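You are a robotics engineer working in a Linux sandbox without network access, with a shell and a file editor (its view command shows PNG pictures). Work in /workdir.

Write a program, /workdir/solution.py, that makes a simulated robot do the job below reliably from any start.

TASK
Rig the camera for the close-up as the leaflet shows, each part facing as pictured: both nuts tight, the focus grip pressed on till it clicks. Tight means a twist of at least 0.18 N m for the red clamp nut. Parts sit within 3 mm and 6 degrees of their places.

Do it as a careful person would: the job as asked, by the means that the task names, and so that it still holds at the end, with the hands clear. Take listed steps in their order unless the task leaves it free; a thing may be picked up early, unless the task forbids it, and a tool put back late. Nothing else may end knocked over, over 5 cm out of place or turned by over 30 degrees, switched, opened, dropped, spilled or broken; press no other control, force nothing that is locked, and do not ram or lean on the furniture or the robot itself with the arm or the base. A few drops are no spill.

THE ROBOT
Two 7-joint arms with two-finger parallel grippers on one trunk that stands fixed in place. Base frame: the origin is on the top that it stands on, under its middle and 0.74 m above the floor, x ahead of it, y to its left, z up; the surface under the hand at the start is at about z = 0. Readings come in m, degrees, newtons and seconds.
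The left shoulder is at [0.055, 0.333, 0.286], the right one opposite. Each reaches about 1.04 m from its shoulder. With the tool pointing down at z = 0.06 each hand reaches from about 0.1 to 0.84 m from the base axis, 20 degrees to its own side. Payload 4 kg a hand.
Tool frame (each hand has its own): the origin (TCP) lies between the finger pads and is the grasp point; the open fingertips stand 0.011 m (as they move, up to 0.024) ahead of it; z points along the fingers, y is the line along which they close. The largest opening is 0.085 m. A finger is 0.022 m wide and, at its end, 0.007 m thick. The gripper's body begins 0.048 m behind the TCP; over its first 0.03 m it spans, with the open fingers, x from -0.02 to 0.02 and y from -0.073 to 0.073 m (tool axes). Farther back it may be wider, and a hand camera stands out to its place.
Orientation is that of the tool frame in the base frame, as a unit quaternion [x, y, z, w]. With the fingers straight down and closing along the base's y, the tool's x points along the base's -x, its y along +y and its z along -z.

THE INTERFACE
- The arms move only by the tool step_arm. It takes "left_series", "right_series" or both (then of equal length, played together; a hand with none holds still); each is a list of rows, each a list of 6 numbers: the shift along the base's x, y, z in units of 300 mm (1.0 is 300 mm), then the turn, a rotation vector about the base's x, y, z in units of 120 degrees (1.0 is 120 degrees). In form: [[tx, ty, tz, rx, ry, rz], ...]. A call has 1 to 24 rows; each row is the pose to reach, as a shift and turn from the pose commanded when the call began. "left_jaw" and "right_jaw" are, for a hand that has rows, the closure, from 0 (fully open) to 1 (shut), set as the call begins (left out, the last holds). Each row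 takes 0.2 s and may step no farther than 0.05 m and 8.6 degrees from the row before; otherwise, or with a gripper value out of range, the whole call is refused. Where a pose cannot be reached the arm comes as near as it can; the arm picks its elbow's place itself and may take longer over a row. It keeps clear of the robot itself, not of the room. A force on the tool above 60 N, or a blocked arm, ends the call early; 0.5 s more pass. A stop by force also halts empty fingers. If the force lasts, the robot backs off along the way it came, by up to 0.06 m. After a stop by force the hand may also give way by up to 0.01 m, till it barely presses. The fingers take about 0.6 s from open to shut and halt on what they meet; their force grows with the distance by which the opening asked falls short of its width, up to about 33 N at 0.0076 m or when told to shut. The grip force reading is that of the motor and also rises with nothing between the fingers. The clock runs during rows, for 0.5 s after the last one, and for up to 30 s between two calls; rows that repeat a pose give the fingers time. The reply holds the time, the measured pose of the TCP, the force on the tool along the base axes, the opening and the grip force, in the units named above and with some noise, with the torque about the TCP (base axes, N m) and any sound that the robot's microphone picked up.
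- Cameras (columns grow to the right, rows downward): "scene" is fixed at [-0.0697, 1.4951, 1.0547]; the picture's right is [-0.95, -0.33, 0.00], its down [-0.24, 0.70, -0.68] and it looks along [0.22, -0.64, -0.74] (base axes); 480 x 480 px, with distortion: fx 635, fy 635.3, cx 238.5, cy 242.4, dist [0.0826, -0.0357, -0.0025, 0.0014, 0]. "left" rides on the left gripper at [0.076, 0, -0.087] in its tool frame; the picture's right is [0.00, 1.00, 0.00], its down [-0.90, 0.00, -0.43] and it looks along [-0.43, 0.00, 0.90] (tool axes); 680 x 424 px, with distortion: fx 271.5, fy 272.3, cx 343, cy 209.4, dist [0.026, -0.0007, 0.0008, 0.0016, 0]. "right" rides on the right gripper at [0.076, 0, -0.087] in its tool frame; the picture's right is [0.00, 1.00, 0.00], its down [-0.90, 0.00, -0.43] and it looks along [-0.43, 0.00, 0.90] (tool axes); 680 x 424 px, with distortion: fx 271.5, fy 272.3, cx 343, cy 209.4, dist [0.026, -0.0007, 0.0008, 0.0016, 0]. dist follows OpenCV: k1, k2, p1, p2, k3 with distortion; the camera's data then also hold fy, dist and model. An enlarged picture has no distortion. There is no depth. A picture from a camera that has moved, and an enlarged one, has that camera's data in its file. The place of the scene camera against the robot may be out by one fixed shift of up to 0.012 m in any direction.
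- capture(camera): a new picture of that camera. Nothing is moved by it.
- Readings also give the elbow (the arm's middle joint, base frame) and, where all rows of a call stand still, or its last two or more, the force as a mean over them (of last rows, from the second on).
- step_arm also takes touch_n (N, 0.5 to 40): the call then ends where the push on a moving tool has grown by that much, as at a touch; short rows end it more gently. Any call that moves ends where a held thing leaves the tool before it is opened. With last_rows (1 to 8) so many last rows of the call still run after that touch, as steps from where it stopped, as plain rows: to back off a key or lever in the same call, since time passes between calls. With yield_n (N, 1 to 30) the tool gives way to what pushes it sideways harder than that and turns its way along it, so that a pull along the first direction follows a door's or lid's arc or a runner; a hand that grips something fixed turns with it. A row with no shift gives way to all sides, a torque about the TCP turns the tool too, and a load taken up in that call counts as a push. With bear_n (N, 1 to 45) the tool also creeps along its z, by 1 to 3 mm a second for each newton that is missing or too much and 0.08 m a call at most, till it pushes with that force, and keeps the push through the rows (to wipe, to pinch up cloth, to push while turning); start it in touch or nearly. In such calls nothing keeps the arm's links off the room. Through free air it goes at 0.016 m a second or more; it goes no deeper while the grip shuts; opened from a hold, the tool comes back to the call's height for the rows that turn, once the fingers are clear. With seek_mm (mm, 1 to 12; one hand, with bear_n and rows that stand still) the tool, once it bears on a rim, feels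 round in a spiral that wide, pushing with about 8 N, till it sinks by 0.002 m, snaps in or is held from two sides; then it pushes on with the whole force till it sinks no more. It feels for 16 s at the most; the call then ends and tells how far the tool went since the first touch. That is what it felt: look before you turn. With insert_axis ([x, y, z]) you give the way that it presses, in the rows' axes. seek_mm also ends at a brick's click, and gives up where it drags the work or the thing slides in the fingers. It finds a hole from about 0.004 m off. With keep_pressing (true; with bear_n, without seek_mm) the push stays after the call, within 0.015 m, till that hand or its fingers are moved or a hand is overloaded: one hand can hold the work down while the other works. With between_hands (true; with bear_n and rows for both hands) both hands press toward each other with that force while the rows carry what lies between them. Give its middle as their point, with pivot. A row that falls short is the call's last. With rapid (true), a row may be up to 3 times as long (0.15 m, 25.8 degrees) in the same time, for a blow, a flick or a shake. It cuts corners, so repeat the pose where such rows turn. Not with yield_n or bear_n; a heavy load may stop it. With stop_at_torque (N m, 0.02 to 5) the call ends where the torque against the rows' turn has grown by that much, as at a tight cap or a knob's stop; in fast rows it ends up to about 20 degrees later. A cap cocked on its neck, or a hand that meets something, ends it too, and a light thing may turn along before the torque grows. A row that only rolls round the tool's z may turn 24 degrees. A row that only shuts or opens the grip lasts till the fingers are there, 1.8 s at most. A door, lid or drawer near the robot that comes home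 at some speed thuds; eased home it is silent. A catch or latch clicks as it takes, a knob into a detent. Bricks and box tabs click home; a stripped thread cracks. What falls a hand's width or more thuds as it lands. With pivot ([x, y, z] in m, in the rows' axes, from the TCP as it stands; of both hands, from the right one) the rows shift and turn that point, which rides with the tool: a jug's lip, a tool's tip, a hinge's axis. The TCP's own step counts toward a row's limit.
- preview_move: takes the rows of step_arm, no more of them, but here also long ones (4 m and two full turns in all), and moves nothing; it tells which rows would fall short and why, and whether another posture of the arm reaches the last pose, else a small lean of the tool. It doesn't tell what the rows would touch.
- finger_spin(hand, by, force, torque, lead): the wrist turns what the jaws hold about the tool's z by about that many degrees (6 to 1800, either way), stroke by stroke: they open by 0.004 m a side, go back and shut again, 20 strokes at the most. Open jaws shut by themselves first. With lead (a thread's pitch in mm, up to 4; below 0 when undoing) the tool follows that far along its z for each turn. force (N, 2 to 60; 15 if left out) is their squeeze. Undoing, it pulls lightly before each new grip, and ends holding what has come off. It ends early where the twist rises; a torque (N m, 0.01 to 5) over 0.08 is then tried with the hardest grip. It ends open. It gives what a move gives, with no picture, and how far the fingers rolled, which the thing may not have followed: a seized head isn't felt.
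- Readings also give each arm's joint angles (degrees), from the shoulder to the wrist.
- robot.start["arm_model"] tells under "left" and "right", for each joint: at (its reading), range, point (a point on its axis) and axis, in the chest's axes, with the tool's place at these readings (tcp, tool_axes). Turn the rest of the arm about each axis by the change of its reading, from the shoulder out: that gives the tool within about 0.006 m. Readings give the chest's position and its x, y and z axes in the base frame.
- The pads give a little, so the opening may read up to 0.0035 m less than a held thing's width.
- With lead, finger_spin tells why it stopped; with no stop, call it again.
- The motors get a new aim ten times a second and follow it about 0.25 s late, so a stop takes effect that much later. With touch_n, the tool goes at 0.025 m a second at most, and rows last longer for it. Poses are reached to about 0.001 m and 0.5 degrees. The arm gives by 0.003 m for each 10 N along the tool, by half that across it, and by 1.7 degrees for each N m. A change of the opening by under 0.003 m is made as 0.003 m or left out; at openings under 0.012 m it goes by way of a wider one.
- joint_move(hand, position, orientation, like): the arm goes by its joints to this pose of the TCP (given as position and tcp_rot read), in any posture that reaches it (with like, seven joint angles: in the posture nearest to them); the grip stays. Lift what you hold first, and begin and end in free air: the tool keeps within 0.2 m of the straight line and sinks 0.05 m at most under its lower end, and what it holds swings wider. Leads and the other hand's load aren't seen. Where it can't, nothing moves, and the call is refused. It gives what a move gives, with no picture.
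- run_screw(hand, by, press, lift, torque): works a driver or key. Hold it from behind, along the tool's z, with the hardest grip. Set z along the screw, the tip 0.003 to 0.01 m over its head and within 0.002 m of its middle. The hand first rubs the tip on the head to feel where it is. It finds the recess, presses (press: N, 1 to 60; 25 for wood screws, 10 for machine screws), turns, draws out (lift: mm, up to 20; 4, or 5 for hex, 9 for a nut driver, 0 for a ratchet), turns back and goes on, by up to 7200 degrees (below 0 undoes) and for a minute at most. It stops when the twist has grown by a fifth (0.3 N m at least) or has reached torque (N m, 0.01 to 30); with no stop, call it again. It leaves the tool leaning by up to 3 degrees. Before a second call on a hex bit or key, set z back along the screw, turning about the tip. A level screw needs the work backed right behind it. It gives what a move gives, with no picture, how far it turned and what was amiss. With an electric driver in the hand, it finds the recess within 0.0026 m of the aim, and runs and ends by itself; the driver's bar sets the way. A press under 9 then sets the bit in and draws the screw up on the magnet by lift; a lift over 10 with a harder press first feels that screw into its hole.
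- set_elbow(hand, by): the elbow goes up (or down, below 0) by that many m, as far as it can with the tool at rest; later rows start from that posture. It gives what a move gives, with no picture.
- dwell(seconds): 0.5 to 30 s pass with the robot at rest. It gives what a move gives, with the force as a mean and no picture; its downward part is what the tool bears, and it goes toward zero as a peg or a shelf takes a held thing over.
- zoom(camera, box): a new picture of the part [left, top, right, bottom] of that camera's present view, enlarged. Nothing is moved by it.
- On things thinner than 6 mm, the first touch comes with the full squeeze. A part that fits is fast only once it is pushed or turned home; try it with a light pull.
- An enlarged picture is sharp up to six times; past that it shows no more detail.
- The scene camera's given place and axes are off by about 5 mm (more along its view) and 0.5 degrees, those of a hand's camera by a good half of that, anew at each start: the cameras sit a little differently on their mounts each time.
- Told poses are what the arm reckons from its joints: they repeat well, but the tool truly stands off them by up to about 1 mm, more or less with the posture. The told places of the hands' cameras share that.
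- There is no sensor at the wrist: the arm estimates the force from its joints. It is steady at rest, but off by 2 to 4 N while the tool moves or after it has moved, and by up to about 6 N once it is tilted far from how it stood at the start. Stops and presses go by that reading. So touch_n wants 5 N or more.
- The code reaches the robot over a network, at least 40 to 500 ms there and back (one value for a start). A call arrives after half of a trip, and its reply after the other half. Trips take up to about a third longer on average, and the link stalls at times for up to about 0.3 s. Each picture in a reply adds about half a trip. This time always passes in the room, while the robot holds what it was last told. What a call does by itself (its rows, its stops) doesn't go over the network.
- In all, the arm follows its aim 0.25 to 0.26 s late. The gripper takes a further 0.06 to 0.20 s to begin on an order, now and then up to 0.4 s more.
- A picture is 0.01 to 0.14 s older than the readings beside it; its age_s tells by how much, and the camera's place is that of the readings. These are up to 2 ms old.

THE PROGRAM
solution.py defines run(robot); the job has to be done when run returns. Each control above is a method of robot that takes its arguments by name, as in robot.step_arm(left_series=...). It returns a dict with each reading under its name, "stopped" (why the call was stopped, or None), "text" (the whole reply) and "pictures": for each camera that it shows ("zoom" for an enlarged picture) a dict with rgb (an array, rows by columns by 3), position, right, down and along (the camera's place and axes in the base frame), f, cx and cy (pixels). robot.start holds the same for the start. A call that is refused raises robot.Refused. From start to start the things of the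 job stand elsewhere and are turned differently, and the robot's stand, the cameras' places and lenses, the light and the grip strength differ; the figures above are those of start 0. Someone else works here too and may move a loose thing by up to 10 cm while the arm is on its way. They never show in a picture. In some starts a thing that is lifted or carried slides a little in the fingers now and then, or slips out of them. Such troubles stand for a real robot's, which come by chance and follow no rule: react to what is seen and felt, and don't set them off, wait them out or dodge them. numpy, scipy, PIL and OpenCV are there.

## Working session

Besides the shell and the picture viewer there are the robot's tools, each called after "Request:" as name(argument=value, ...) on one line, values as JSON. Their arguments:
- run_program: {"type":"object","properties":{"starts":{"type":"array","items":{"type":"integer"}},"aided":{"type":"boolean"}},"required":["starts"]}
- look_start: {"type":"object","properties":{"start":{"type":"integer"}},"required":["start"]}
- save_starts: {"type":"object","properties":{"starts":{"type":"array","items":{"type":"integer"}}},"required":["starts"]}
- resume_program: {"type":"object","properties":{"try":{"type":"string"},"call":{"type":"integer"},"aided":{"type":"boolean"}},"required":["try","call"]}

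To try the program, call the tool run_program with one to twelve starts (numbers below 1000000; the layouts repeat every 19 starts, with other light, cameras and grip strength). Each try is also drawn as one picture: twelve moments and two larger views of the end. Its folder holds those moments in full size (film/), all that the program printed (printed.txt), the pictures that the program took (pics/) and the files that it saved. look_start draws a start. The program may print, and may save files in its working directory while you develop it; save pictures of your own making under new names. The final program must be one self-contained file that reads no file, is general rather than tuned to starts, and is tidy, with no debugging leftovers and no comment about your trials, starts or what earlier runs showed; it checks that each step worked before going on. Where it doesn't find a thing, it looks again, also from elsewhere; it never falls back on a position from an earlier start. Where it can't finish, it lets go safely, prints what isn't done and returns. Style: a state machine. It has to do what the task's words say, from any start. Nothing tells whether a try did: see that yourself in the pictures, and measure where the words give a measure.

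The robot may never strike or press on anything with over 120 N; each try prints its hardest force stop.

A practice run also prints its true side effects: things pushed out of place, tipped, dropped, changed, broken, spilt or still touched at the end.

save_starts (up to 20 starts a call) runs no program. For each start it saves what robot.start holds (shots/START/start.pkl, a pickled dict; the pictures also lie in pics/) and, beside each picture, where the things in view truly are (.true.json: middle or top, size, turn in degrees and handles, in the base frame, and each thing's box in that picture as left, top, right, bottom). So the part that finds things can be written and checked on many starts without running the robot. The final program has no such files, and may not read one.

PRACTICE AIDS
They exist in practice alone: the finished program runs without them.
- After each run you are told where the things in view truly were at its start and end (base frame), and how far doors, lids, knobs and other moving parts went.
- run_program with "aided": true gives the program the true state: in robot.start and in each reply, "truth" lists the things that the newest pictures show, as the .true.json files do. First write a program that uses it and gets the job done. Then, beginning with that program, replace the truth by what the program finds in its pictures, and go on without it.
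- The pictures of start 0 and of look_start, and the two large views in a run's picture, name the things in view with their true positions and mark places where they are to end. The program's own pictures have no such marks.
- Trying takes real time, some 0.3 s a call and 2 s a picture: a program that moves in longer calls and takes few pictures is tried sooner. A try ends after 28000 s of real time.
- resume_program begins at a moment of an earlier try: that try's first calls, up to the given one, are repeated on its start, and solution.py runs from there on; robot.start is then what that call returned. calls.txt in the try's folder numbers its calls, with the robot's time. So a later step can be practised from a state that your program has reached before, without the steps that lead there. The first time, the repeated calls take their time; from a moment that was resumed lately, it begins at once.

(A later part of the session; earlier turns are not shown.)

```bash
cd /workdir && sed -n 1,106p w/src/20_parts.py | grep -n "def \|^[A-Z]" | head -30; sed -n 114,303p w/src/20_parts.py
```

```text
6:def span(sign, a, b):
10:def tenon(x, y, z):
14:def opening(x, y, top):
18:def socket(x, y):
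22:def bore(radius, bottom, top):
26:def pin(middle, radius, z):
31:def sled_shape():
45:def camera_shape():
56:def floodlight_shape():
64:def lens_shape():
70:def hood_shape():
75:def filter_shape(tint):
80:def bar_shape():
85:def microphone_shape():
90:def card_rack_shape():
96:def sloped(foot, top, half, height, tint):
101:def trunk_shape():
def plain(x, y, height, tint, fillet, *extras):
    return Shape([box(both(x / 2), both(y / 2), (0, height), tint), *extras], fillet)


def footed(x, y, height, tint, fillet):
    """A block whose foot is chamfered all round."""
    dx, dy = min(1.2, x / 4.5), 1.2
    return Shape([box(both(x / 2 - dx), both(y / 2 - dy), (0, 2), tint, (-dx, -dy)),
                  box(both(x / 2), both(y / 2), (2, height), tint)], fillet, 35)


STUD = 134.7
SHAPES = {
    'sled': sled_shape(),
    'rod': Shape([drum(0, (0, 0), 7.4, both(146), DARK)]),
    'clamp': plain(24, 90, 12, METAL, 0.3, bore(3.7, 0, 12)),
    'nut': Shape([drum(2, (0, 0), 8, (0, 5), RED), drum(2, (0, 0), 14.3, (5, 18.2), RED), bore(3.2, 0, 18.2)], 0.5),
    'grip': Shape([drum(2, (0, 0), 15.6, (0, 20.4), WHITE), bore(4.3, 0, 1)]),
    'camera': camera_shape(),
    'lens': lens_shape(),
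    'cartridge': footed(4.1, 24, 36, BLUE, 0.1),
    'battery': footed(21, 37, 50, YELLOW, 0.3),
    'hood': hood_shape(),
    'green': filter_shape(GREEN),
    'orange': filter_shape(ORANGE),
    'bar': bar_shape(),
    'floodlight': floodlight_shape(),
    'microphone': microphone_shape(),
    'monitor': plain(68, 22, 52, DARK, 1.6, box(both(30), (-11.05, -10), (5, 47), SCREEN), socket(11, 11)),
    'diffuser': footed(4.2, 44, 60, WHITE, 0.1),
    'card rack': card_rack_shape(),
    'rod rack': Shape([box(span(end, 92, 108.2), both(40.3), (0, 11.6), SLATE) for end in (-1, 1)]
                      + [box(both(92), both(5.9), (0, 4.2), SLATE)], 0.3),
    'leaflet': Shape([sloped((0, 3), (149, 152), 210, 262, WHITE)]),
    'leaflet stand': Shape([sloped((0, 193), (149, 155), 211, 264, WHITE)]),
    'lamp': lamp_shape(),
    'trunk': trunk_shape(),
    'column': Shape([drum(2, (0, 0), 48, (0, 190), WHITE, sides=16), drum(2, (0, 0), 62, (190, 340), WHITE, sides=16)]),
}


@dataclass(frozen=True)
class Hold:
    """A way to grip a part: closing along its y (across 0) or its x (across 90), with sizes in mm."""
    across: float
    width: float
    height: float
    spot: tuple = (0, 0)
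    cost: float = 0.0


@dataclass(frozen=True)
class Clasp:
    """A way to grip a part that has fallen: the axis to close along, the width there and the pads' middle (mm)."""
    axis: int
    width: float
    middle: tuple


def clasps(middle, *widths):
    """Clasps about one point along x, y and z, where a width is given."""
    return tuple(Clasp(axis, width, middle) for axis, width in enumerate(widths) if width)


@dataclass(frozen=True)
class Kind:
    """How a part is told apart and handled; heights are in mm.

    period: its look repeats every so many degrees about z (0 for a round one)
    proof: the least score that counts as having found it
    holds: how it is held for fitting, with the height of the fingertips
    rest: its origin's height where it lies ready
    guide: how far above its seat the guides begin
    drop: how far above its seat it is let go
    pitch: how far the hand may lean while fitting it
    falls: the turns, as rotation vectors in degrees, that it may lie in after a fall
    clasps: how it is held to roll it upright again, or to take it from where it has fallen
    """
    period: int
    proof: float
    holds: tuple = ()
    rest: float = 0.0
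    guide: float = 0.0
    drop: float = 0.0
    pitch: float = 36.0
    falls: tuple = ()
    clasps: tuple = ()


STANDING, INVERTED = (0, 0, 0), (0, 180, 0)
ON_FRONT, ON_BACK, ON_LEFT, ON_RIGHT = (0, 90, 0), (0, -90, 0), (-90, 0, 0), (90, 0, 0)
SIDES = (ON_FRONT, ON_BACK, ON_LEFT, ON_RIGHT)


def card(thickness, width, height, exposed, guide, proof):
    holds = (Hold(90, thickness, height - exposed), Hold(0, width, height - exposed, cost=6))
    spare = clasps((0, 0, height - 5.8), 0, width) + clasps((0, 0, height / 2), 0, width, height * (height < 80))
    return Kind(180, proof, holds, rest=4, guide=guide, falls=(ON_FRONT, ON_LEFT), clasps=spare)


KINDS = {
    'sled': Kind(360, 0.33),
    'card rack': Kind(180, 0.3),
    'rod rack': Kind(180, 0.33),
    'rod': Kind(180, 0.5, (Hold(0, 14.8, -4.5, (-2, 0)), *(Hold(0, 14.8, -4.5, (x, 0), 4) for x in both(30))),
                rest=13.6, guide=24, pitch=24, clasps=clasps((-60, 0, 0), 0, 14.8) + clasps((60, 0, 0), 0, 14.8)),
    'camera': Kind(360, 0.35, (Hold(0, 58, 42, (-1, 0)), Hold(0, 58, 56, (-1, 0), 0.6), Hold(90, 70, 56, cost=2)),
                   guide=13, falls=(*SIDES, (0, -170, 0)),
                   clasps=clasps((0, 0, 36), 0, 58) + clasps((0, 0, 62), 70) + clasps((5, 0, 36), 0, 0, 71.8)),
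    'hood': Kind(180, 0.45, (Hold(90, 48, 65), Hold(0, 76, 52, cost=0.4), Hold(90, 48, 45, cost=0.1)),
                 guide=10, falls=(ON_FRONT, ON_LEFT, INVERTED), clasps=clasps((0, 0, 39), 48, 76, 78)),
    'lens': Kind(360, 0.35, (Hold(0, 48, -9, (2, 0)),), rest=24.7, guide=60, falls=(ON_FRONT, ON_BACK),
                 clasps=clasps((2, 0, 0), 0, 48) + clasps((0.45, 0, 0), 63.1)),
    'bar': Kind(180, 0.35, (Hold(90, 26, 3, (0, 27)), Hold(90, 26, 3, (0, -27))), guide=10, pitch=24,
                falls=(ON_FRONT, INVERTED), clasps=clasps((0, 45, 7), 26) + clasps((0, -45, 7), 26)),
    'floodlight': Kind(360, 0.3, (Hold(0, 54, 22, (1, 0)), Hold(90, 28, 26, cost=2)), guide=12, drop=6.5,
                       falls=(*SIDES, INVERTED), clasps=clasps((0, 0, 23), 0, 54, 46) + clasps((4.4, 21, 23), 36.8)
                       + clasps((4.4, -21, 23), 36.8)),
    'battery': Kind(180, 0.4, (Hold(0, 37, 35), Hold(90, 21, 30, cost=1)),
                    guide=31, falls=(ON_FRONT, ON_LEFT), clasps=clasps((0, 0, 25), 21, 37, 50)),
    'microphone': Kind(360, 0.38, (Hold(0, 24, 9),), guide=12, drop=0.4,
                       falls=(ON_LEFT, ON_RIGHT, (0, 44, 0), (0, -48, 0)),
                       clasps=clasps((2, 0, 29), 64) + clasps((6, 0, 29), 0, 24) + clasps((0, 0, 9), 24.2, 24.2)
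                       + clasps((3, 0, 20.5), 0, 0, 41)),
    'monitor': Kind(360, 0.45, (Hold(0, 22, 28), Hold(90, 68, 28, cost=0.6)), guide=12, drop=6.5,
                    falls=(*SIDES, INVERTED), clasps=clasps((0, 0, 26), 68, 22, 52)),
    'clamp': Kind(180, 0.42, (Hold(90, 24, 2), *(Hold(90, 24, 4.5, (0, y), 0.1 + abs(y) / 16) for y in (0, 32, -32))),
                  guide=27, drop=5.8, pitch=0, falls=(ON_FRONT,), clasps=clasps((0, 0, 6), 24)),
    'grip': Kind(0, 0.42, (Hold(0, 31, 5),),
                 guide=13, drop=1.5, pitch=0, falls=(ON_FRONT, INVERTED), clasps=clasps((0, 0, 10.2), 0, 31, 20.4)),
    'nut': Kind(0, 0.4, (Hold(0, 28.6, 6.5),), guide=15, drop=5, pitch=0, falls=(ON_FRONT, INVERTED),
                clasps=clasps((0, 0, 11.6), 0, 28.6) + clasps((0, 0, 9.1), 0, 0, 18.2)),
    'green': card(6, 60, 85, 16, 66, 0.3),
    'orange': card(6, 60, 85, 16, 66, 0.33),
    'cartridge': card(4.1, 24, 36, 15, 17, 0.23),
    'diffuser': card(4.2, 44, 60, 16, 40, 0.26),
}
CARDS = ('green', 'orange', 'cartridge', 'diffuser')
BLOCKS = ('clamp', 'battery', 'cartridge', 'diffuser')
STOREY = 0.045
TABLE_TOP = Shape([box((-603, 191), (-1500, 388), (-50, 400), METAL)])  # with the room above it, in the leaflet's frame


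def lying(kind, spin):
    """A part's pose on the bare table, turned by a rotation vector, with its middle over the origin."""
    return SHAPES[kind].grounded(turn(spin, 1) @ shift(-SHAPES[kind].middle))


def twins(kind, frame):
    """The poses in which a part looks the same as in this one."""
    return [frame @ pose(yaw=yaw) for yaw in range(0, 360, KINDS[kind].period or 360)]


def upended(kind, frame):
    """The pose in which a part fills the same room with its top where its foot was."""
    return frame @ swivelled(np.eye(4), SHAPES[kind].middle, (1, 0, 0), 180)


@lru_cache(maxsize=None)
def leanings(kind):
    """Poses of a part that leans on other things or lies on top of them, with its middle over the origin."""
    shape, period = SHAPES[kind], KINDS[kind].period
    step = min(math.degrees(0.012 / shape.radius), 22)
    tilts = np.linspace(0, 180, 2 * round(90 / step) + 1)
    if kind in ('rod', 'lens'):
        spins = [(0, tilt - 90, 0) for tilt in tilts]
    else:
        counts = np.maximum(np.round(period * np.sin(np.radians(tilts)) / step), 1)
        spins = [pose(yaw=period * i / count)[:3, 1] * tilt
                 for tilt, count in zip(tilts, counts) for i in np.arange(count)]
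    poses = [lying(kind, spin) for spin in spins]
    return [raised(at, lift) for at in poses for lift in np.arange(0, STOREY, 0.011)
            if apply(at, shape.middle)[2] + lift < 0.066]


# The leaflet's steps in their order: the part, what it sits on, and where in that thing's frame.
# The bar's outer parts are aimed a little outward, since rubbing on a tenon's outer side tips the bar.
LEAFLET = [
    ('rod', 'sled', (0, 30, 29.8)), ('rod', 'sled', (0, -30, 29.8)),
    ('clamp', 'sled', (-134.5, 0, 37.3)), ('clamp', 'sled', (134.5, 0, 37.3)),
    ('nut', 'sled', (-STUD, 0, 49.3)), ('nut', 'sled', (STUD, 0, 49.3)), ('grip', 'sled', (20, -68, 30)),
    ('camera', 'sled', (-50, 0, 39.8)),
    ('lens', 'camera', (66.9, 0, 37.6)),
    ('cartridge', 'camera', (-0.55, 0, 55.8)), ('battery', 'camera', (-20, 0, 41.8)),
    ('hood', 'sled', (80, 0, 37.8)),
    ('orange', 'hood', (-12, 0, 13)), ('green', 'hood', (12, 0, 13)),
    ('bar', 'camera', (21, 0, 71.8)),
    ('microphone', 'bar', (0, 0, 14)), ('floodlight', 'bar', (0, 60.3, 14)), ('monitor', 'bar', (0, -60.3, 14)),
    ('diffuser', 'floodlight', (16.6, 0, 7)),
]
```

```bash
cd /workdir && sed -n 1,90p w/src/20_parts.py; cat w/dbg.py; cat w/show.py; cat /tmp/cfg.py
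```

```text
# ---------------------------------------------------------------- the kit (all sizes in mm)
# The sled's x runs from the camera toward the hood; its focus block is on the -y side.

def span(sign, a, b):
    return sorted((sign * a, sign * b))


def tenon(x, y, z):
    return [box(x, y, (z[0], z[1] - 2), METAL), box(x, y, (z[1] - 2, z[1]), METAL, (1.2, 1.2))]


def opening(x, y, top):
    return box(x, y, (top - 1, top + 0.05), HOLE)


def socket(x, y):
    return box(both(x / 2), both(y / 2), (-0.05, 1), HOLE)


def bore(radius, bottom, top):
    return drum(2, (0, 0), radius, (bottom - 0.05, top + 0.05), HOLE, sides=16)


def pin(middle, radius, z):
    return [drum(2, middle, radius, (z[0], z[1] - 1), METAL, sides=12),
            drum(2, middle, radius, (z[1] - 1, z[1]), METAL, radius - 1, sides=12)]


def sled_shape():
    solids = [box(both(154.5), both(50), (0, 15), DARK), box((1, 39), (-85.7, -49), (0, 29.7), DARK),
              *pin((20, -68), 4.1, (29.7, 42.3)), box((26, 40.2), both(12), (15, 53.4), METAL),
              box((62, 98.2), both(19), (15, 37.8), METAL), *tenon((71.9, 88.2), both(12.1), (37.8, 47.2)),
              box((-83.1, -17), both(19), (15, 39.8), METAL), *tenon((-70.2, -29.8), both(8.1), (39.8, 52.3))]
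    for end in (-1, 1):
        saddle = span(end, 123, 147.3)
        solids += [box(span(end, 147.3, 154.2), both(50), (15, 45.9), METAL), box(saddle, both(50), (15, 22.3), METAL),
                   *pin((end * STUD, 0), 3, (34.2, 64.2))]
        for y in (both(22), (38, 50), (-50, -38)):
            solids += [box(saddle, y, (22.3, 31.2), METAL), box(saddle, y, (31.2, 34.2), METAL, (0, 1.9))]
    return Shape(solids, 0.7)


def camera_shape():
    solids = [box(both(35), both(29), (0, 71.8), DARK), opening((-31.1, -8.9), both(19.1), 71.8),
              opening((-3.2, 2.1), both(12.6), 71.8), *tenon((14.9, 27.1), both(12.1), (71.8, 81)),
              box((35, 46.1), both(29.1), (8.6, 12.6), METAL), box((-28, 8), (-29.05, -28), (45, 65), SCREEN),
              socket(41.4, 17.2)]
    for side in (-1, 1):
        solids += [box((35, 46.1), span(side, 25.6, 29.1), (12.6, 50), METAL),
                   box((39.8, 46.1), span(side, 19.6, 25.6), (12.6, 50), METAL)]
    return Shape(solids, 0.9)


def floodlight_shape():
    solids = [box(both(14), both(27), (0, 46), TEAL), box((14, 22.8), both(27), (0, 7), TEAL), socket(11, 11)]
    for side in (-1, 1):
        solids += [box((14, 22.8), span(side, 22.6, 27), (7, 46), TEAL),
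                   box((19.2, 22.8), span(side, 19, 22.6), (7, 46), TEAL)]
    return Shape(solids, 0.7)


def lens_shape():
    rings = [(25, -31.1, -28, METAL), (19.1, -28, -20, CHROME), (24, -20, 24, DARK), (24, 24, 27.2, YELLOW),
             (24, 27.2, 32, DARK)]
    return Shape([drum(0, (0, 0), radius, (a, b), tint, sides=32) for radius, a, b, tint in rings])


def hood_shape():
    slots = [opening(span(side, 8.3, 15.7), both(31), 78) for side in (-1, 1)]
    return plain(48, 76, 78, DARK, 1.0, *slots, box(both(24.05), both(23.5), (21.5, 65.7), HOLE), socket(17.3, 25.2))


def filter_shape(tint):
    sides = [box(both(3), span(side, 22.4, 30), (7.6, 51.6), tint) for side in (-1, 1)]
    return Shape([*sides, *(box(both(3), both(30), z, tint) for z in ((0, 7.6), (51.6, 85)))], 0.5)


def bar_shape():
    tenons = [solid for y in (-60, 0, 60) for solid in tenon(both(5), (y - 5, y + 5), (14, 25.2))]
    return plain(26, 156, 14, METAL, 0.4, *tenons, socket(13.2, 25.2))


def microphone_shape():
    return plain(24.2, 24.2, 18, DARK, 1.3, socket(11, 11), drum(0, (0, 29), 9, (-30, -4.3), CHROME),
                 drum(0, (0, 29), 12, (-4.3, 28.5), PURPLE), drum(0, (0, 29), 12, (28.5, 34), PURPLE, 8))


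def card_rack_shape():


# ---- development harness (not part of the final program)
import os, pickle, time, re, traceback, resource, builtins
np.set_printoptions(precision=1, suppress=True, linewidth=200)
JOB = None
START = int(re.findall(r'start(\d+)', os.getcwd())[-1])
COUNT = dict(calls=0, looks=0)
def brief(t): return ' | '.join(l for l in t.split('\n') if not re.match(r'(left_|right_|chest|time_s)', l) and 'joints allow' not in l)
def note(*a):
    def f(v):
        if isinstance(v, Verdict): return f'[e{v.edges:.2f} c{v.colours:.2f} x{v.extent:.1f} s{v.score:.2f}]'
        if isinstance(v, (float, np.floating)): return f'{v:.3f}' if abs(v) > .1 else f'{v:.4f}'
        if isinstance(v, tuple): return '(' + ' '.join(f(x) for x in v) + ')'
        if isinstance(v, str): return brief(v)
        return re.sub(r'\s+', ' ', str(v))
    with open('notes.txt', 'a') as o: builtins.print(f"  c{COUNT['calls']} v{COUNT['looks']}", *map(f, a), file=o)
def print(*a, **k):
    note('!!', *a)
    if 'TEST DROP' not in a[0] and (not GO_ON or a[0].startswith(('GIVING', 'not fitted', 'the camera is'))): builtins.print(f"c{COUNT['calls']} s{JOB.step}", *[str(x)[:110] for x in a], flush=True)
_call = Link.call
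def call(self, name, **k):
    r = _call(self, name, **k); COUNT['calls'] += 1
    with open('log.txt', 'a') as f:
        sd = JOB.arm.side
        f.write(f"{COUNT['calls']} t={self.reply['time_s']} {STATE[0]} {name} { {a: (len(b) if 'series' in a else round(b, 2) if isinstance(b, float) else b) for a, b in k.items()} } p={self.reply[sd+'_position']} F={self.reply[sd+'_wrist_force']} w={self.reply[sd+'_grip_width']} q={self.reply[sd+'_joint angles']} {brief(r['text']) if name != 'zoom' else ''}\n")
    if 'heard' in r['text']: note('HEARD', STATE[0], r['text'])
    return r
Link.call = call
_look = Pilot.look
def look(self, *a, **k):
    v = _look(self, *a, **k); COUNT['looks'] += 1
    os.makedirs('my', exist_ok=True); n = f"my/{COUNT['looks']:03d}"
    cv2.imwrite(n + '.png', v.rgb[..., ::-1])
    th = self.bench.things
    pickle.dump((v.frame, v.f, v.centre, [v.tool], dict(grey=v.grey, width=self.arm.width, side=self.arm.side, corr=self.arm.correction, held=self.held,
        part=th.index(self.part) if self.part in th else None, things=[(t.kind, t.frame, th.index(t.host) if t.host in th else None) for t in th],
        stands=[f for _, f in self.bench.stands], fallen=set(self.bench.fallen), state=STATE[0], step=self.step, truth=self.link.reply.get('truth'))), open(n + '.pkl', 'wb'))
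    return v
Pilot.look = look
STATE = ['']
def traced(name):
    f = getattr(Job, name)
    def g(self):
        STATE[0] = name
        if name == 'inspect':
            m = self.move
            note(f"== t={self.link.reply['time_s']:.0f} step {self.step} {m.part.kind} {m.arm.side} l{180-tilt_of(m.part.frame@m.grasp.tool):.0f}/{180-tilt_of(m.goal@m.grasp.tool):.0f} tilt {tilt_of(m.part.frame):.0f}/{tilt_of(m.goal):.0f} w{m.grasp.width*1e3:.0f} open {m.entry.opening*1e3:.0f}/{m.exit.opening*1e3:.0f} cost {m.cost:.1f} {'' if m.host else 'STAGE'}")
        return f(self)
    g.__name__ = name
    setattr(Job, name, g)
_carry = Job.carry
def carry(self):
    where = DROPS.get(START, {}).get(self.step)
    if where is not None and self.move.host:
        del DROPS[START][self.step]
        goal = self.seat_tool(max(self.mouth() + 0.02, self.bench.top_of(self.bench.sled, self.part) + 0.015 - self.move.goal[2, 3] - self.part.shape.low[2]))
        poses = self.planner.route(self.arm, self.arm.aim, goal, self.arm.width, self.obstacles(), self.load())
        n = min(where, len(poses))
        self.follow(poses[:n])
        self.arm.play(poses[n:n + 1] or [self.arm.aim], min(self.arm.width + 0.008, FULL_OPENING))
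        self.arm.set_width(0)
        raise Setback('TEST DROP of the ' + self.part.kind)
    return _carry(self)
Job.carry = carry
_finish = Job.finish
def finish(self):
    if GO_ON and self.step is not None and LEAFLET[self.step][0] not in HOSTS and self.held is None:
        print('GIVING UP'); self.fitted[self.step] = Thing('nut', np.eye(4)); self.lost_at = None
        if not self.candidates() and self.bench.missing(LEAFLET[self.step][0]): self.bench.things.append(Thing(LEAFLET[self.step][0], pose(5, 5))); self.fitted[self.step] = self.bench.things[-1]
        return self.recover
    return _finish(self)
Job.finish = finish
for n in ('survey', 'choose', 'search', 'look_round', 'inspect', 'grasp', 'carry', 'align', 'insert', 'settle', 'retry', 'tighten', 'press', 'release', 'verify', 'examine', 'recover', 'review', 'drag', 'scrutinize', 'finish'):
    if hasattr(Job, n): traced(n)
_cal = Pilot.calibrate_on
def cal(self, thing, *a):
    _cal(self, thing, *a); note('calibrated', self.arm.side, thing.kind, difference(np.eye(4), self.arm.correction) * 1e3, thing.frame[:3, 3] * 1e3, yaw_of(thing.frame))
Pilot.calibrate_on = cal
def run(robot):
    global JOB
    JOB = Job(robot)
    for s in range(len(LEAFLET)):
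        if START in STEPS and s not in STEPS[START]: JOB.fitted[s] = Thing('nut', np.eye(4))
    t = time.process_time()
    try: JOB.run()
    except Exception: note(traceback.format_exc()); builtins.print(traceback.format_exc()[-500:])
    builtins.print('END', JOB.link.reply['time_s'], COUNT, 'cpu', round(time.process_time() - t), 'MB', resource.getrusage(resource.RUSAGE_SELF).ru_maxrss // 1024)
STEPS, DROPS, GO_ON = {}, {}, False
exec(open('/workdir/w/ld.py').read())
def view(run,n):
    p=f'/workdir/runs/{run}/my/{n:03d}'; fr,f,c,bl,d=pickle.load(open(p+'.pkl','rb'))
    v=View(cv2.imread(p+'.png')[...,::-1].copy(),fr,f,c[0],c[1],[(gripper_shape(round(d['width']*1e3),1.5),bl[0])]); v.d=d; v.tool=bl[0]
    if 'grey' in d: v.grey=d['grey']
    v.solids=[(SHAPES[k],(bl[0]@d['held'] if i==d['part'] and d['held'] is not None else f)) for i,(k,f,h) in enumerate(d['things'])]
    return v
def overlay(v,sc=1):
    img=cv2.resize(v.rgb,(680*sc,424*sc)) if tuple(v.size)!=(680*sc,424*sc) else v.rgb.copy()
    k=img.shape[1]/v.size[0]
    allS=v.solids+[(gripper_shape(round(v.d['width']*1e3)),v.tool)]
    for i,(sh,fr) in enumerate(allS):
        px=np.linalg.norm(apply(fr,sh.middle)-v.eye)/v.f
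        p,_=sh.outline(apply(inverse(fr),v.eye),max(5*px,sh.radius/200)); p=apply(fr,p); p=p[v.inside(v.project(p))]
        p=p[~hidden(v.eye,p,allS[:i]+allS[i+1:])]
        for q in v.project(p):
            x,y=int(round((q[0]+.5)*k-.5)),int(round((q[1]+.5)*k-.5))
            img[y:y+2,x:x+2]=(255,0,255) if i==v.d['part'] else (0,255,255) if i==len(allS)-1 else (0,255,0)
    return img
if __name__=='__main__':
    raw=sys.argv[1]=='-r'; a=sys.argv[1+raw:]; ims=[]
    for x in a:
        if not x.isdigit(): run=x; continue
        v=view(run,int(x)); im=cv2.resize(v.rgb,(680,424)) if raw else overlay(v)
        cv2.putText(im,f"{run[:3]}/{run[9:]} v{x} {v.d['state']}",(4,14),0,.5,(255,255,0)); ims.append(im)
    save('/workdir/w/a.png',grid(ims,2 if len(ims)<5 else 3))
STEPS={START:[7,14,15,16,17,18]}
```

```bash
cd /workdir && sed -n 1,315p w/src/60_planner.py
```

```text
# ---------------------------------------------------------------- planning

PITCHES = (0, 12, -12, 24, -24, 36, -36, 48, -48, 60)
LEANS = ((0, 0), (0, 15), (0, -15), (18, 0), (-18, 0), (0, 30), (0, -30), (33, 0), (-33, 0))
CARRY_HEIGHT, BACK_OFF = 0.085, 0.08
STAGING = 3.0
PAD_POINTS = np.array(list(product(range(-10, 11, 5), [0], range(-13, 0, 3)))) * MM
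# Openings to try: the margin on each side of the part (mm), the room that the hand needs (mm), and the cost.
PICK_MARGINS = ((9, 1.6, 0.0), (6, 1.6, 0.25), (4, 1.6, 0.5), (2.5, 1.0, 3.0))
RELEASE_MARGINS = ((4, 1.0, 0.0), (2.5, 1.0, 0.25))


@dataclass(frozen=True, eq=False)
class Grasp:
    """The tool's pose in a part's frame, and the part's width between the pads."""
    tool: np.ndarray
    width: float
    cost: float
    for_fitting: bool


@dataclass
class Access:
    """How the open hand gets to a grasp or away from it: its opening and the direction that leads away."""
    opening: float
    way: np.ndarray
    straight: float
    cost: float


@dataclass
class Move:
    """One pick and place; the seat is in the host's frame, or on the table if there is no host."""
    arm: Arm
    part: Thing
    grasp: Grasp
    entry: Access
    host: Thing
    seat: np.ndarray
    exit: Access
    cost: float

    @property
    def goal(self):
        return self.host.frame @ self.seat if self.host else self.seat


def holding(hold, yaw, pitch):
    """The tool's pose for a hold from above; a leaning hand keeps its fingertips at the hold's height."""
    tip, tool = fingertip(hold.width * MM), tool_pose((0, 0, 0), hold.across + yaw, (0, pitch))
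    lowest = apply(tool, [(x, 0, tip) for x in both(0.011)])[:, 2].min()
    contact = apply(tool, (-pitch / 48 * 6 * MM, 0, tip - 7 * MM))
    return shift(np.array([*hold.spot, hold.height]) * MM - (*contact[:2], lowest)) @ tool


@lru_cache(maxsize=None)
def skin_of(shape, spacing=0.012):
    return shape.skin(spacing)


def is_in_the_way(shape, tool, width):
    """Whether some of the part keeps the fingers from closing to about this width."""
    return gripper_shape(round(width / MM) + 3).distance(apply(inverse(tool), skin_of(shape, 0.004))).min() < 0


@lru_cache(maxsize=None)
def upright_grasps(kind):
    traits = KINDS[kind]
    grasps = [Grasp(holding(hold, yaw, pitch), hold.width * MM, hold.cost, abs(pitch) <= traits.pitch)
              for hold, yaw, pitch in product(traits.holds, range(0, 360, 180 if traits.period else 30), PITCHES)]
    return [grasp for grasp in grasps if not is_in_the_way(SHAPES[kind], grasp.tool, grasp.width)]


@lru_cache(maxsize=None)
def edge_grasps(kind):
    """Grasps by the faces of a card that stands on a long edge; some are shallow enough for one in its rack."""
    (thickness, width, length), grasps = (SHAPES[kind].high - SHAPES[kind].low) / MM, []
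    holds = [Hold(90, thickness, height, (0, along), cost) for along in (0, *both(length / 2 - 1))
             for height, cost in ((width - 15, 0.5), (width - 6.3, 1.5))]
    for hold, spin, yaw, pitch in product(holds, (ON_LEFT, ON_RIGHT), (0, 180), (*PITCHES, -60)):
        tool = inverse(lying(kind, spin)) @ holding(hold, yaw, pitch)
        if pad_contact(SHAPES[kind], tool, thickness * MM) >= 2:
            grasps.append(Grasp(tool, thickness * MM, hold.cost, tilt_of(tool) > 135))
    return grasps


def pad_contact(shape, tool, width):
    """How many of its points the worse pad has on the part."""
    pads = [apply(tool, PAD_POINTS + (0, y, fingertip(width))) for y in both(width / 2)]
    return min((shape.distance(pad) < 1.2 * MM).sum() for pad in pads)


@lru_cache(maxsize=None)
def rolling_grasps(kind, aside=0.0):
    """Grasps from all round a part, with fingertips that stay off the table on whichever face it lies."""
    traits, shape, grasps = KINDS[kind], SHAPES[kind], []
    for clasp in traits.clasps:
        width = clasp.width * MM
        tip, closing = fingertip(width), (pose(yaw=90), np.eye(4), turn((1, 0, 0), 90))[clasp.axis]
        yaws = (0,) if traits.period or clasp.axis == 2 else range(0, 180, 30)
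        for yaw, pitch in product(yaws, range(-165, 181, 15)):
            tool = pose(*np.array(clasp.middle) * MM, yaw) @ closing @ tool_pose((0, 0, 0), 0, (0, pitch))
            tool = tool @ pose(aside, 0, 7 * MM - tip)
            while is_in_the_way(shape, tool, width):
                tool = tool @ pose(z=-2 * MM)
            corners, way = apply(tool, [(x, 0, tip) for x in both(0.011)]), tool[:3, 2]
            tool[:3, 3] += (way < -0.1) * np.maximum(shape.low + 1.6 * MM - corners.min(0), 0)
            tool[:3, 3] -= (way > 0.1) * np.maximum(corners.max(0) - shape.high + 1.6 * MM, 0)
            if pad_contact(shape, tool, width) >= (1 if kind in CARDS else 7):
                fits = kind in CARDS and clasp is traits.clasps[0] and abs(pitch) <= 45 and not aside
                grasps += [Grasp(tool @ pose(yaw=flip), width, 2.5 if aside else 0.5, fits) for flip in (0, 180)]
    return grasps


def lean_cost(tool):
    """What it costs to lean the hand so; infinite where it cannot lean that far."""
    lean = 180 - tilt_of(tool)
    return (lean / 26) ** 2 if lean < 62 and abs(tool[2, 1]) < 0.45 else math.inf


def is_on_edge(part):
    return part.kind in ('clamp', 'bar') and tilt_of(part.frame) > 60


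class Planner:
    """Finds grasps, viewpoints and ways that the arms can take without touching anything."""

    def __init__(self, bench, arms):
        self.bench, self.arms = bench, arms
        self.rests = {arm: arm.tool for arm in arms}
        self.failed, self.dead_ends, self.awkward = [], [], set()

    def grasps(self, kind):
        """The usual grasps, more for a kind that has fallen, and off-centre ones for a kind that is hard to get at."""
        grasps = upright_grasps(kind)
        if kind in self.bench.fallen | self.awkward:
            grasps = grasps + rolling_grasps(kind) + (edge_grasps(kind) if kind in CARDS else [])
        if kind in self.awkward:
            grasps = grasps + rolling_grasps(kind, -0.011) + rolling_grasps(kind, 0.011)
        return grasps

    def reaches(self, arm, tool):
        """Whether the arm can take the pose, clear of the resting arm and of what is tall."""
        links = arm.links(tool)
        if links is None:
            return False
        other = next(other for other in self.arms if other is not arm)
        resting = other.links(self.rests[other])
        if resting is not None and np.linalg.norm(links[:, None] - resting, axis=2).min() < 0.16:
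            return False
        return nearest_gap(links[6:-5], self.bench.robot[:1] + self.bench.stands, 0.07) >= 0.07

    def gap(self, tool, width, solids, limit, spacing=3.5 * MM):
        """The hand's room among the solids, up to a limit; the robot's own body counts as wider."""
        pads, rest = (apply(tool, points) for points in hand_skin(round(width / MM), spacing))
        if pads[:, 2].min() < 0.8 * MM or rest[:, 2].min() < 6 * MM:
            return -1.0
        return min(nearest_gap(pads, solids, limit), nearest_gap(rest, solids, limit + 3 * MM) - 2 * MM,
                   nearest_gap(rest, self.bench.robot, limit + 11 * MM) - 10 * MM)

    def access(self, arm, shape, frame, grasp, solids, margins, straight):
        """The best way to take a part at this pose, or to leave it there; it moves straight up for a stretch."""
        tool, load = frame @ grasp.tool, (shape, inverse(grasp.tool))

        def clear(poses, width, obstacles, need=MM):
            return all(self.reaches(arm, at) and self.gap(at, width, obstacles, need) >= need for at in poses)

        top = raised(tool, straight)
        if lean_cost(tool) == math.inf or not clear((tool, raised(tool, straight / 2), top), grasp.width, solids):
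            return None
        ways = [way for way in (-tool[:3, 2], UP)[:2 if lean_cost(tool) > 0.02 else 1]
                if all(self.is_free(arm, raised(top, distance, way), grasp.width, solids, MM, load)
                       for distance in (0.02, 0.045, BACK_OFF))]
        joints = arm.posture(tool)[0]
        cramp = ramp(nearest_gap(apply(tool, WRIST_SKIN), self.bench.robot, 0.04), 0.04, 0.015)
        strain = lean_cost(tool) * (0.5 + 2 * cramp) + max(abs(joints[6]) - 150, 0) / 20 + max(30 - joints[5], 0) / 10
        for margin, need, cost in margins:
            opening = min(max(grasp.width + 2 * margin * MM, 0.0125), FULL_OPENING)
            for way in ways:
                poses = [raised(tool, distance, way) for distance in (0, 0.01, 0.025, 0.05, BACK_OFF)]
                if clear(poses, opening, solids + [(shape, frame)], need * MM):
                    tightness = 2 - self.gap(tool, opening, solids, 2 * need * MM) / (need * MM)
                    pads = apply(tool, hand_skin(round(opening / MM), 0.01)[0])
                    cluttered = self.bench.clutter.query(pads)[0].min() < 7 * MM
                    return Access(opening, way, straight, cost + strain + 0.8 * tightness + 2 * cluttered)
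        return None

    def entry(self, arm, part, frame, grasp):
        """The access to a part at this pose; a grasp that has failed there is left out, and its like cost more."""
        tries = [(by, tried) for by, tried, at in self.failed if apart(at, frame)[0] < 0.02]
        if (arm, grasp) in tries:
            return None
        straight = KINDS[part.kind].guide * MM + 5 * MM if part.host else 0.022 if part.kind in CARDS else 0.012
        access = self.access(arm, part.shape, frame, grasp, self.bench.solids(part), PICK_MARGINS, straight)
        return access and replace(access, cost=access.cost + sum(tried.width == grasp.width for _, tried in tries))

    def fittings(self, part, host, seat, keep=None):
        """The ways to put a part on its seat, cheapest first, each as a move without an entry."""
        traits, solids, moves = KINDS[part.kind], self.bench.solids(part), []
        straight = (traits.guide + 15) * MM
        for arm in self.arms:
            for grasp in self.grasps(part.kind):
                if not grasp.for_fitting or keep and (arm, grasp) != keep:
                    continue
                for yaw in range(0, 360, traits.period or 30):
                    goal = raised(host.frame @ seat @ pose(yaw=yaw), traits.drop * MM)
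                    access = self.access(arm, part.shape, goal, grasp, solids, RELEASE_MARGINS, straight)
                    if access:
                        flipped = part.kind in CARDS and apart(part.frame, goal)[1] > 120
                        cost = grasp.cost + access.cost + 1.5 * flipped + 0.8 * (arm.side == 'right')
                        cost += abs(arm.posture(goal @ grasp.tool)[0][6]) / 90 * (part.kind == 'nut')
                        moves.append(Move(arm, part, grasp, None, host, seat @ pose(yaw=yaw), access, cost))
        return sorted(moves, key=lambda move: move.cost)

    def cheapest(self, fittings, frame, limit=math.inf):
        """The cheapest of the fittings that can start with the part at this pose."""
        best, entries = None, {}
        for move in fittings:
            if move.cost >= limit:
                break
            if (move.arm, move.grasp) not in entries:
                entries[move.arm, move.grasp] = self.entry(move.arm, move.part, frame, move.grasp)
            entry = entries[move.arm, move.grasp]
            if entry and move.cost + entry.cost < limit:
                whole = replace(move, entry=entry, cost=move.cost + entry.cost)
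                if self.can_carry(whole, frame):
                    best, limit = whole, whole.cost
        return best

    def staging(self, part, spin, cost_from, limit=math.inf):
        """A move that lays the part on bare table, turned by `spin`; cost_from(pose, limit) prices what follows."""
        shape, solids, resting, picks = part.shape, self.bench.solids(part), lying(part.kind, spin), []
        rolls = [pose(yaw=yaw) for yaw in range(0, 360, KINDS[part.kind].period or 30)]
        for grasp in self.grasps(part.kind):
            roll = min(rolls, key=lambda roll: lean_cost(resting @ roll @ grasp.tool))
            lean = lean_cost(resting @ roll @ grasp.tool) / 2
            for arm in self.arms if lean < math.inf else ():
                entry = self.entry(arm, part, part.frame, grasp)
                if entry:
                    cost = STAGING + grasp.cost / 2 + entry.cost + 0.4 * (arm.side == 'right')
                    picks.append((cost + lean, Move(arm, part, grasp, entry, None, roll, None, cost)))
        picks = sorted(picks, key=lambda pick: pick[0])[:8]
        floor, best, (spots, taken) = picks[0][0] if picks else math.inf, None, self.bench.free_spots(part)
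        for spot, yaw in product(spots, range(0, 360, 45)):
            place = pose(*spot, 0, yaw) @ resting
            if floor < limit and taken.query(apply(place, skin_of(shape))[:, :2])[0].min() > 0.016:
                later = cost_from(place, limit - floor)
                for _, pick in picks:
                    arm, seat, cost = pick.arm, place @ pick.seat, pick.cost + later
                    access = cost < limit and self.access(arm, shape, seat, pick.grasp, solids, PICK_MARGINS, 0.012)
                    if access and cost + access.cost < limit:
                        move = replace(pick, seat=seat, exit=access, cost=cost + access.cost)
                        if self.can_carry(move, part.frame):
                            best, limit = move, move.cost - 0.3
        return best

    def plan(self, part, host, seat):
        """The next move that brings the part toward its seat, or None."""
        def cost_from(frame, limit):
            move = self.cheapest(fittings, frame, limit)
            return move.cost if move else math.inf

        def cost_of_rolling(frame, _):
            if any(apart(frame, at)[0] < 0.05 and frame[:3, 2] @ at[:3, 2] > 0.8 for at in self.dead_ends):
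                return math.inf
            rolls = [grasp for grasp in rolling_grasps(part.kind) if lean_cost(grasp.tool) < math.inf]
            entries = (self.entry(arm, part, frame, grasp) for arm, grasp in product(self.arms, rolls))
            return min((entry.cost for entry in entries if entry), default=math.inf)

        kind, fittings = part.kind, self.fittings(part, host, seat)
        direct = self.cheapest(fittings, part.frame)
        fallen = kind in self.bench.fallen and tilt_of(part.frame) > 30
        good = direct and (kind in CARDS or direct.cost < fittings[0].cost + STAGING)
        if good or not fittings or kind in CARDS and not fallen:
            return direct
        for spin in KINDS[kind].falls if kind in CARDS else (STANDING,):
            direct = self.staging(part, spin, cost_from, direct.cost if direct else math.inf) or direct
        if direct or not fallen:
            return direct
        self.dead_ends.append(part.frame)
        moves = [(move.cost + 4 * (spin not in SIDES), move) for spin in KINDS[kind].falls
                 for move in [self.staging(part, spin, cost_of_rolling)] if move]
        return min(moves, key=lambda pair: pair[0])[1] if moves else None

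    def clearing(self, part, host, seat):
        """A move that takes a loose neighbour out of the way to the part or to its seat, or None."""
        places = np.array([part.centre, (host.frame @ seat)[:3, 3]])

        def nearness(point):
            return np.linalg.norm(places - point, axis=1).min()

        def cost_from(frame, _):
            return 0.0 if nearness(frame[:3, 3]) > 0.17 else math.inf

        loose = [thing for thing in self.bench.things
                 if thing is not part and not thing.host and KINDS[thing.kind].holds and thing.kind not in CARDS]
        for other in sorted(loose, key=lambda thing: nearness(thing.centre))[:4]:
            self.bench.things.remove(other)
            helps = self.plan(part, host, seat)
            self.bench.things.append(other)
            move = helps and self.staging(other, STANDING, cost_from)
            if move:
                return move
        return None

    def tipping_paths(self, part):
        """Places and shifts for the fingertips that tip a flat part off its edge, toward its underside first."""
        across = unit(np.cross(part.frame[:3, 1], UP))
        height = self.bench.top_of(part) - 5 * MM
        return [((*(apply(part.frame, (*np.array(hold.spot) * MM, 0.007)) - way * 0.026)[:2], height), way * 0.03)
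                for way in sorted((across, -across), key=lambda way: way @ part.frame[:3, 2])
                for hold in KINDS[part.kind].holds]
```

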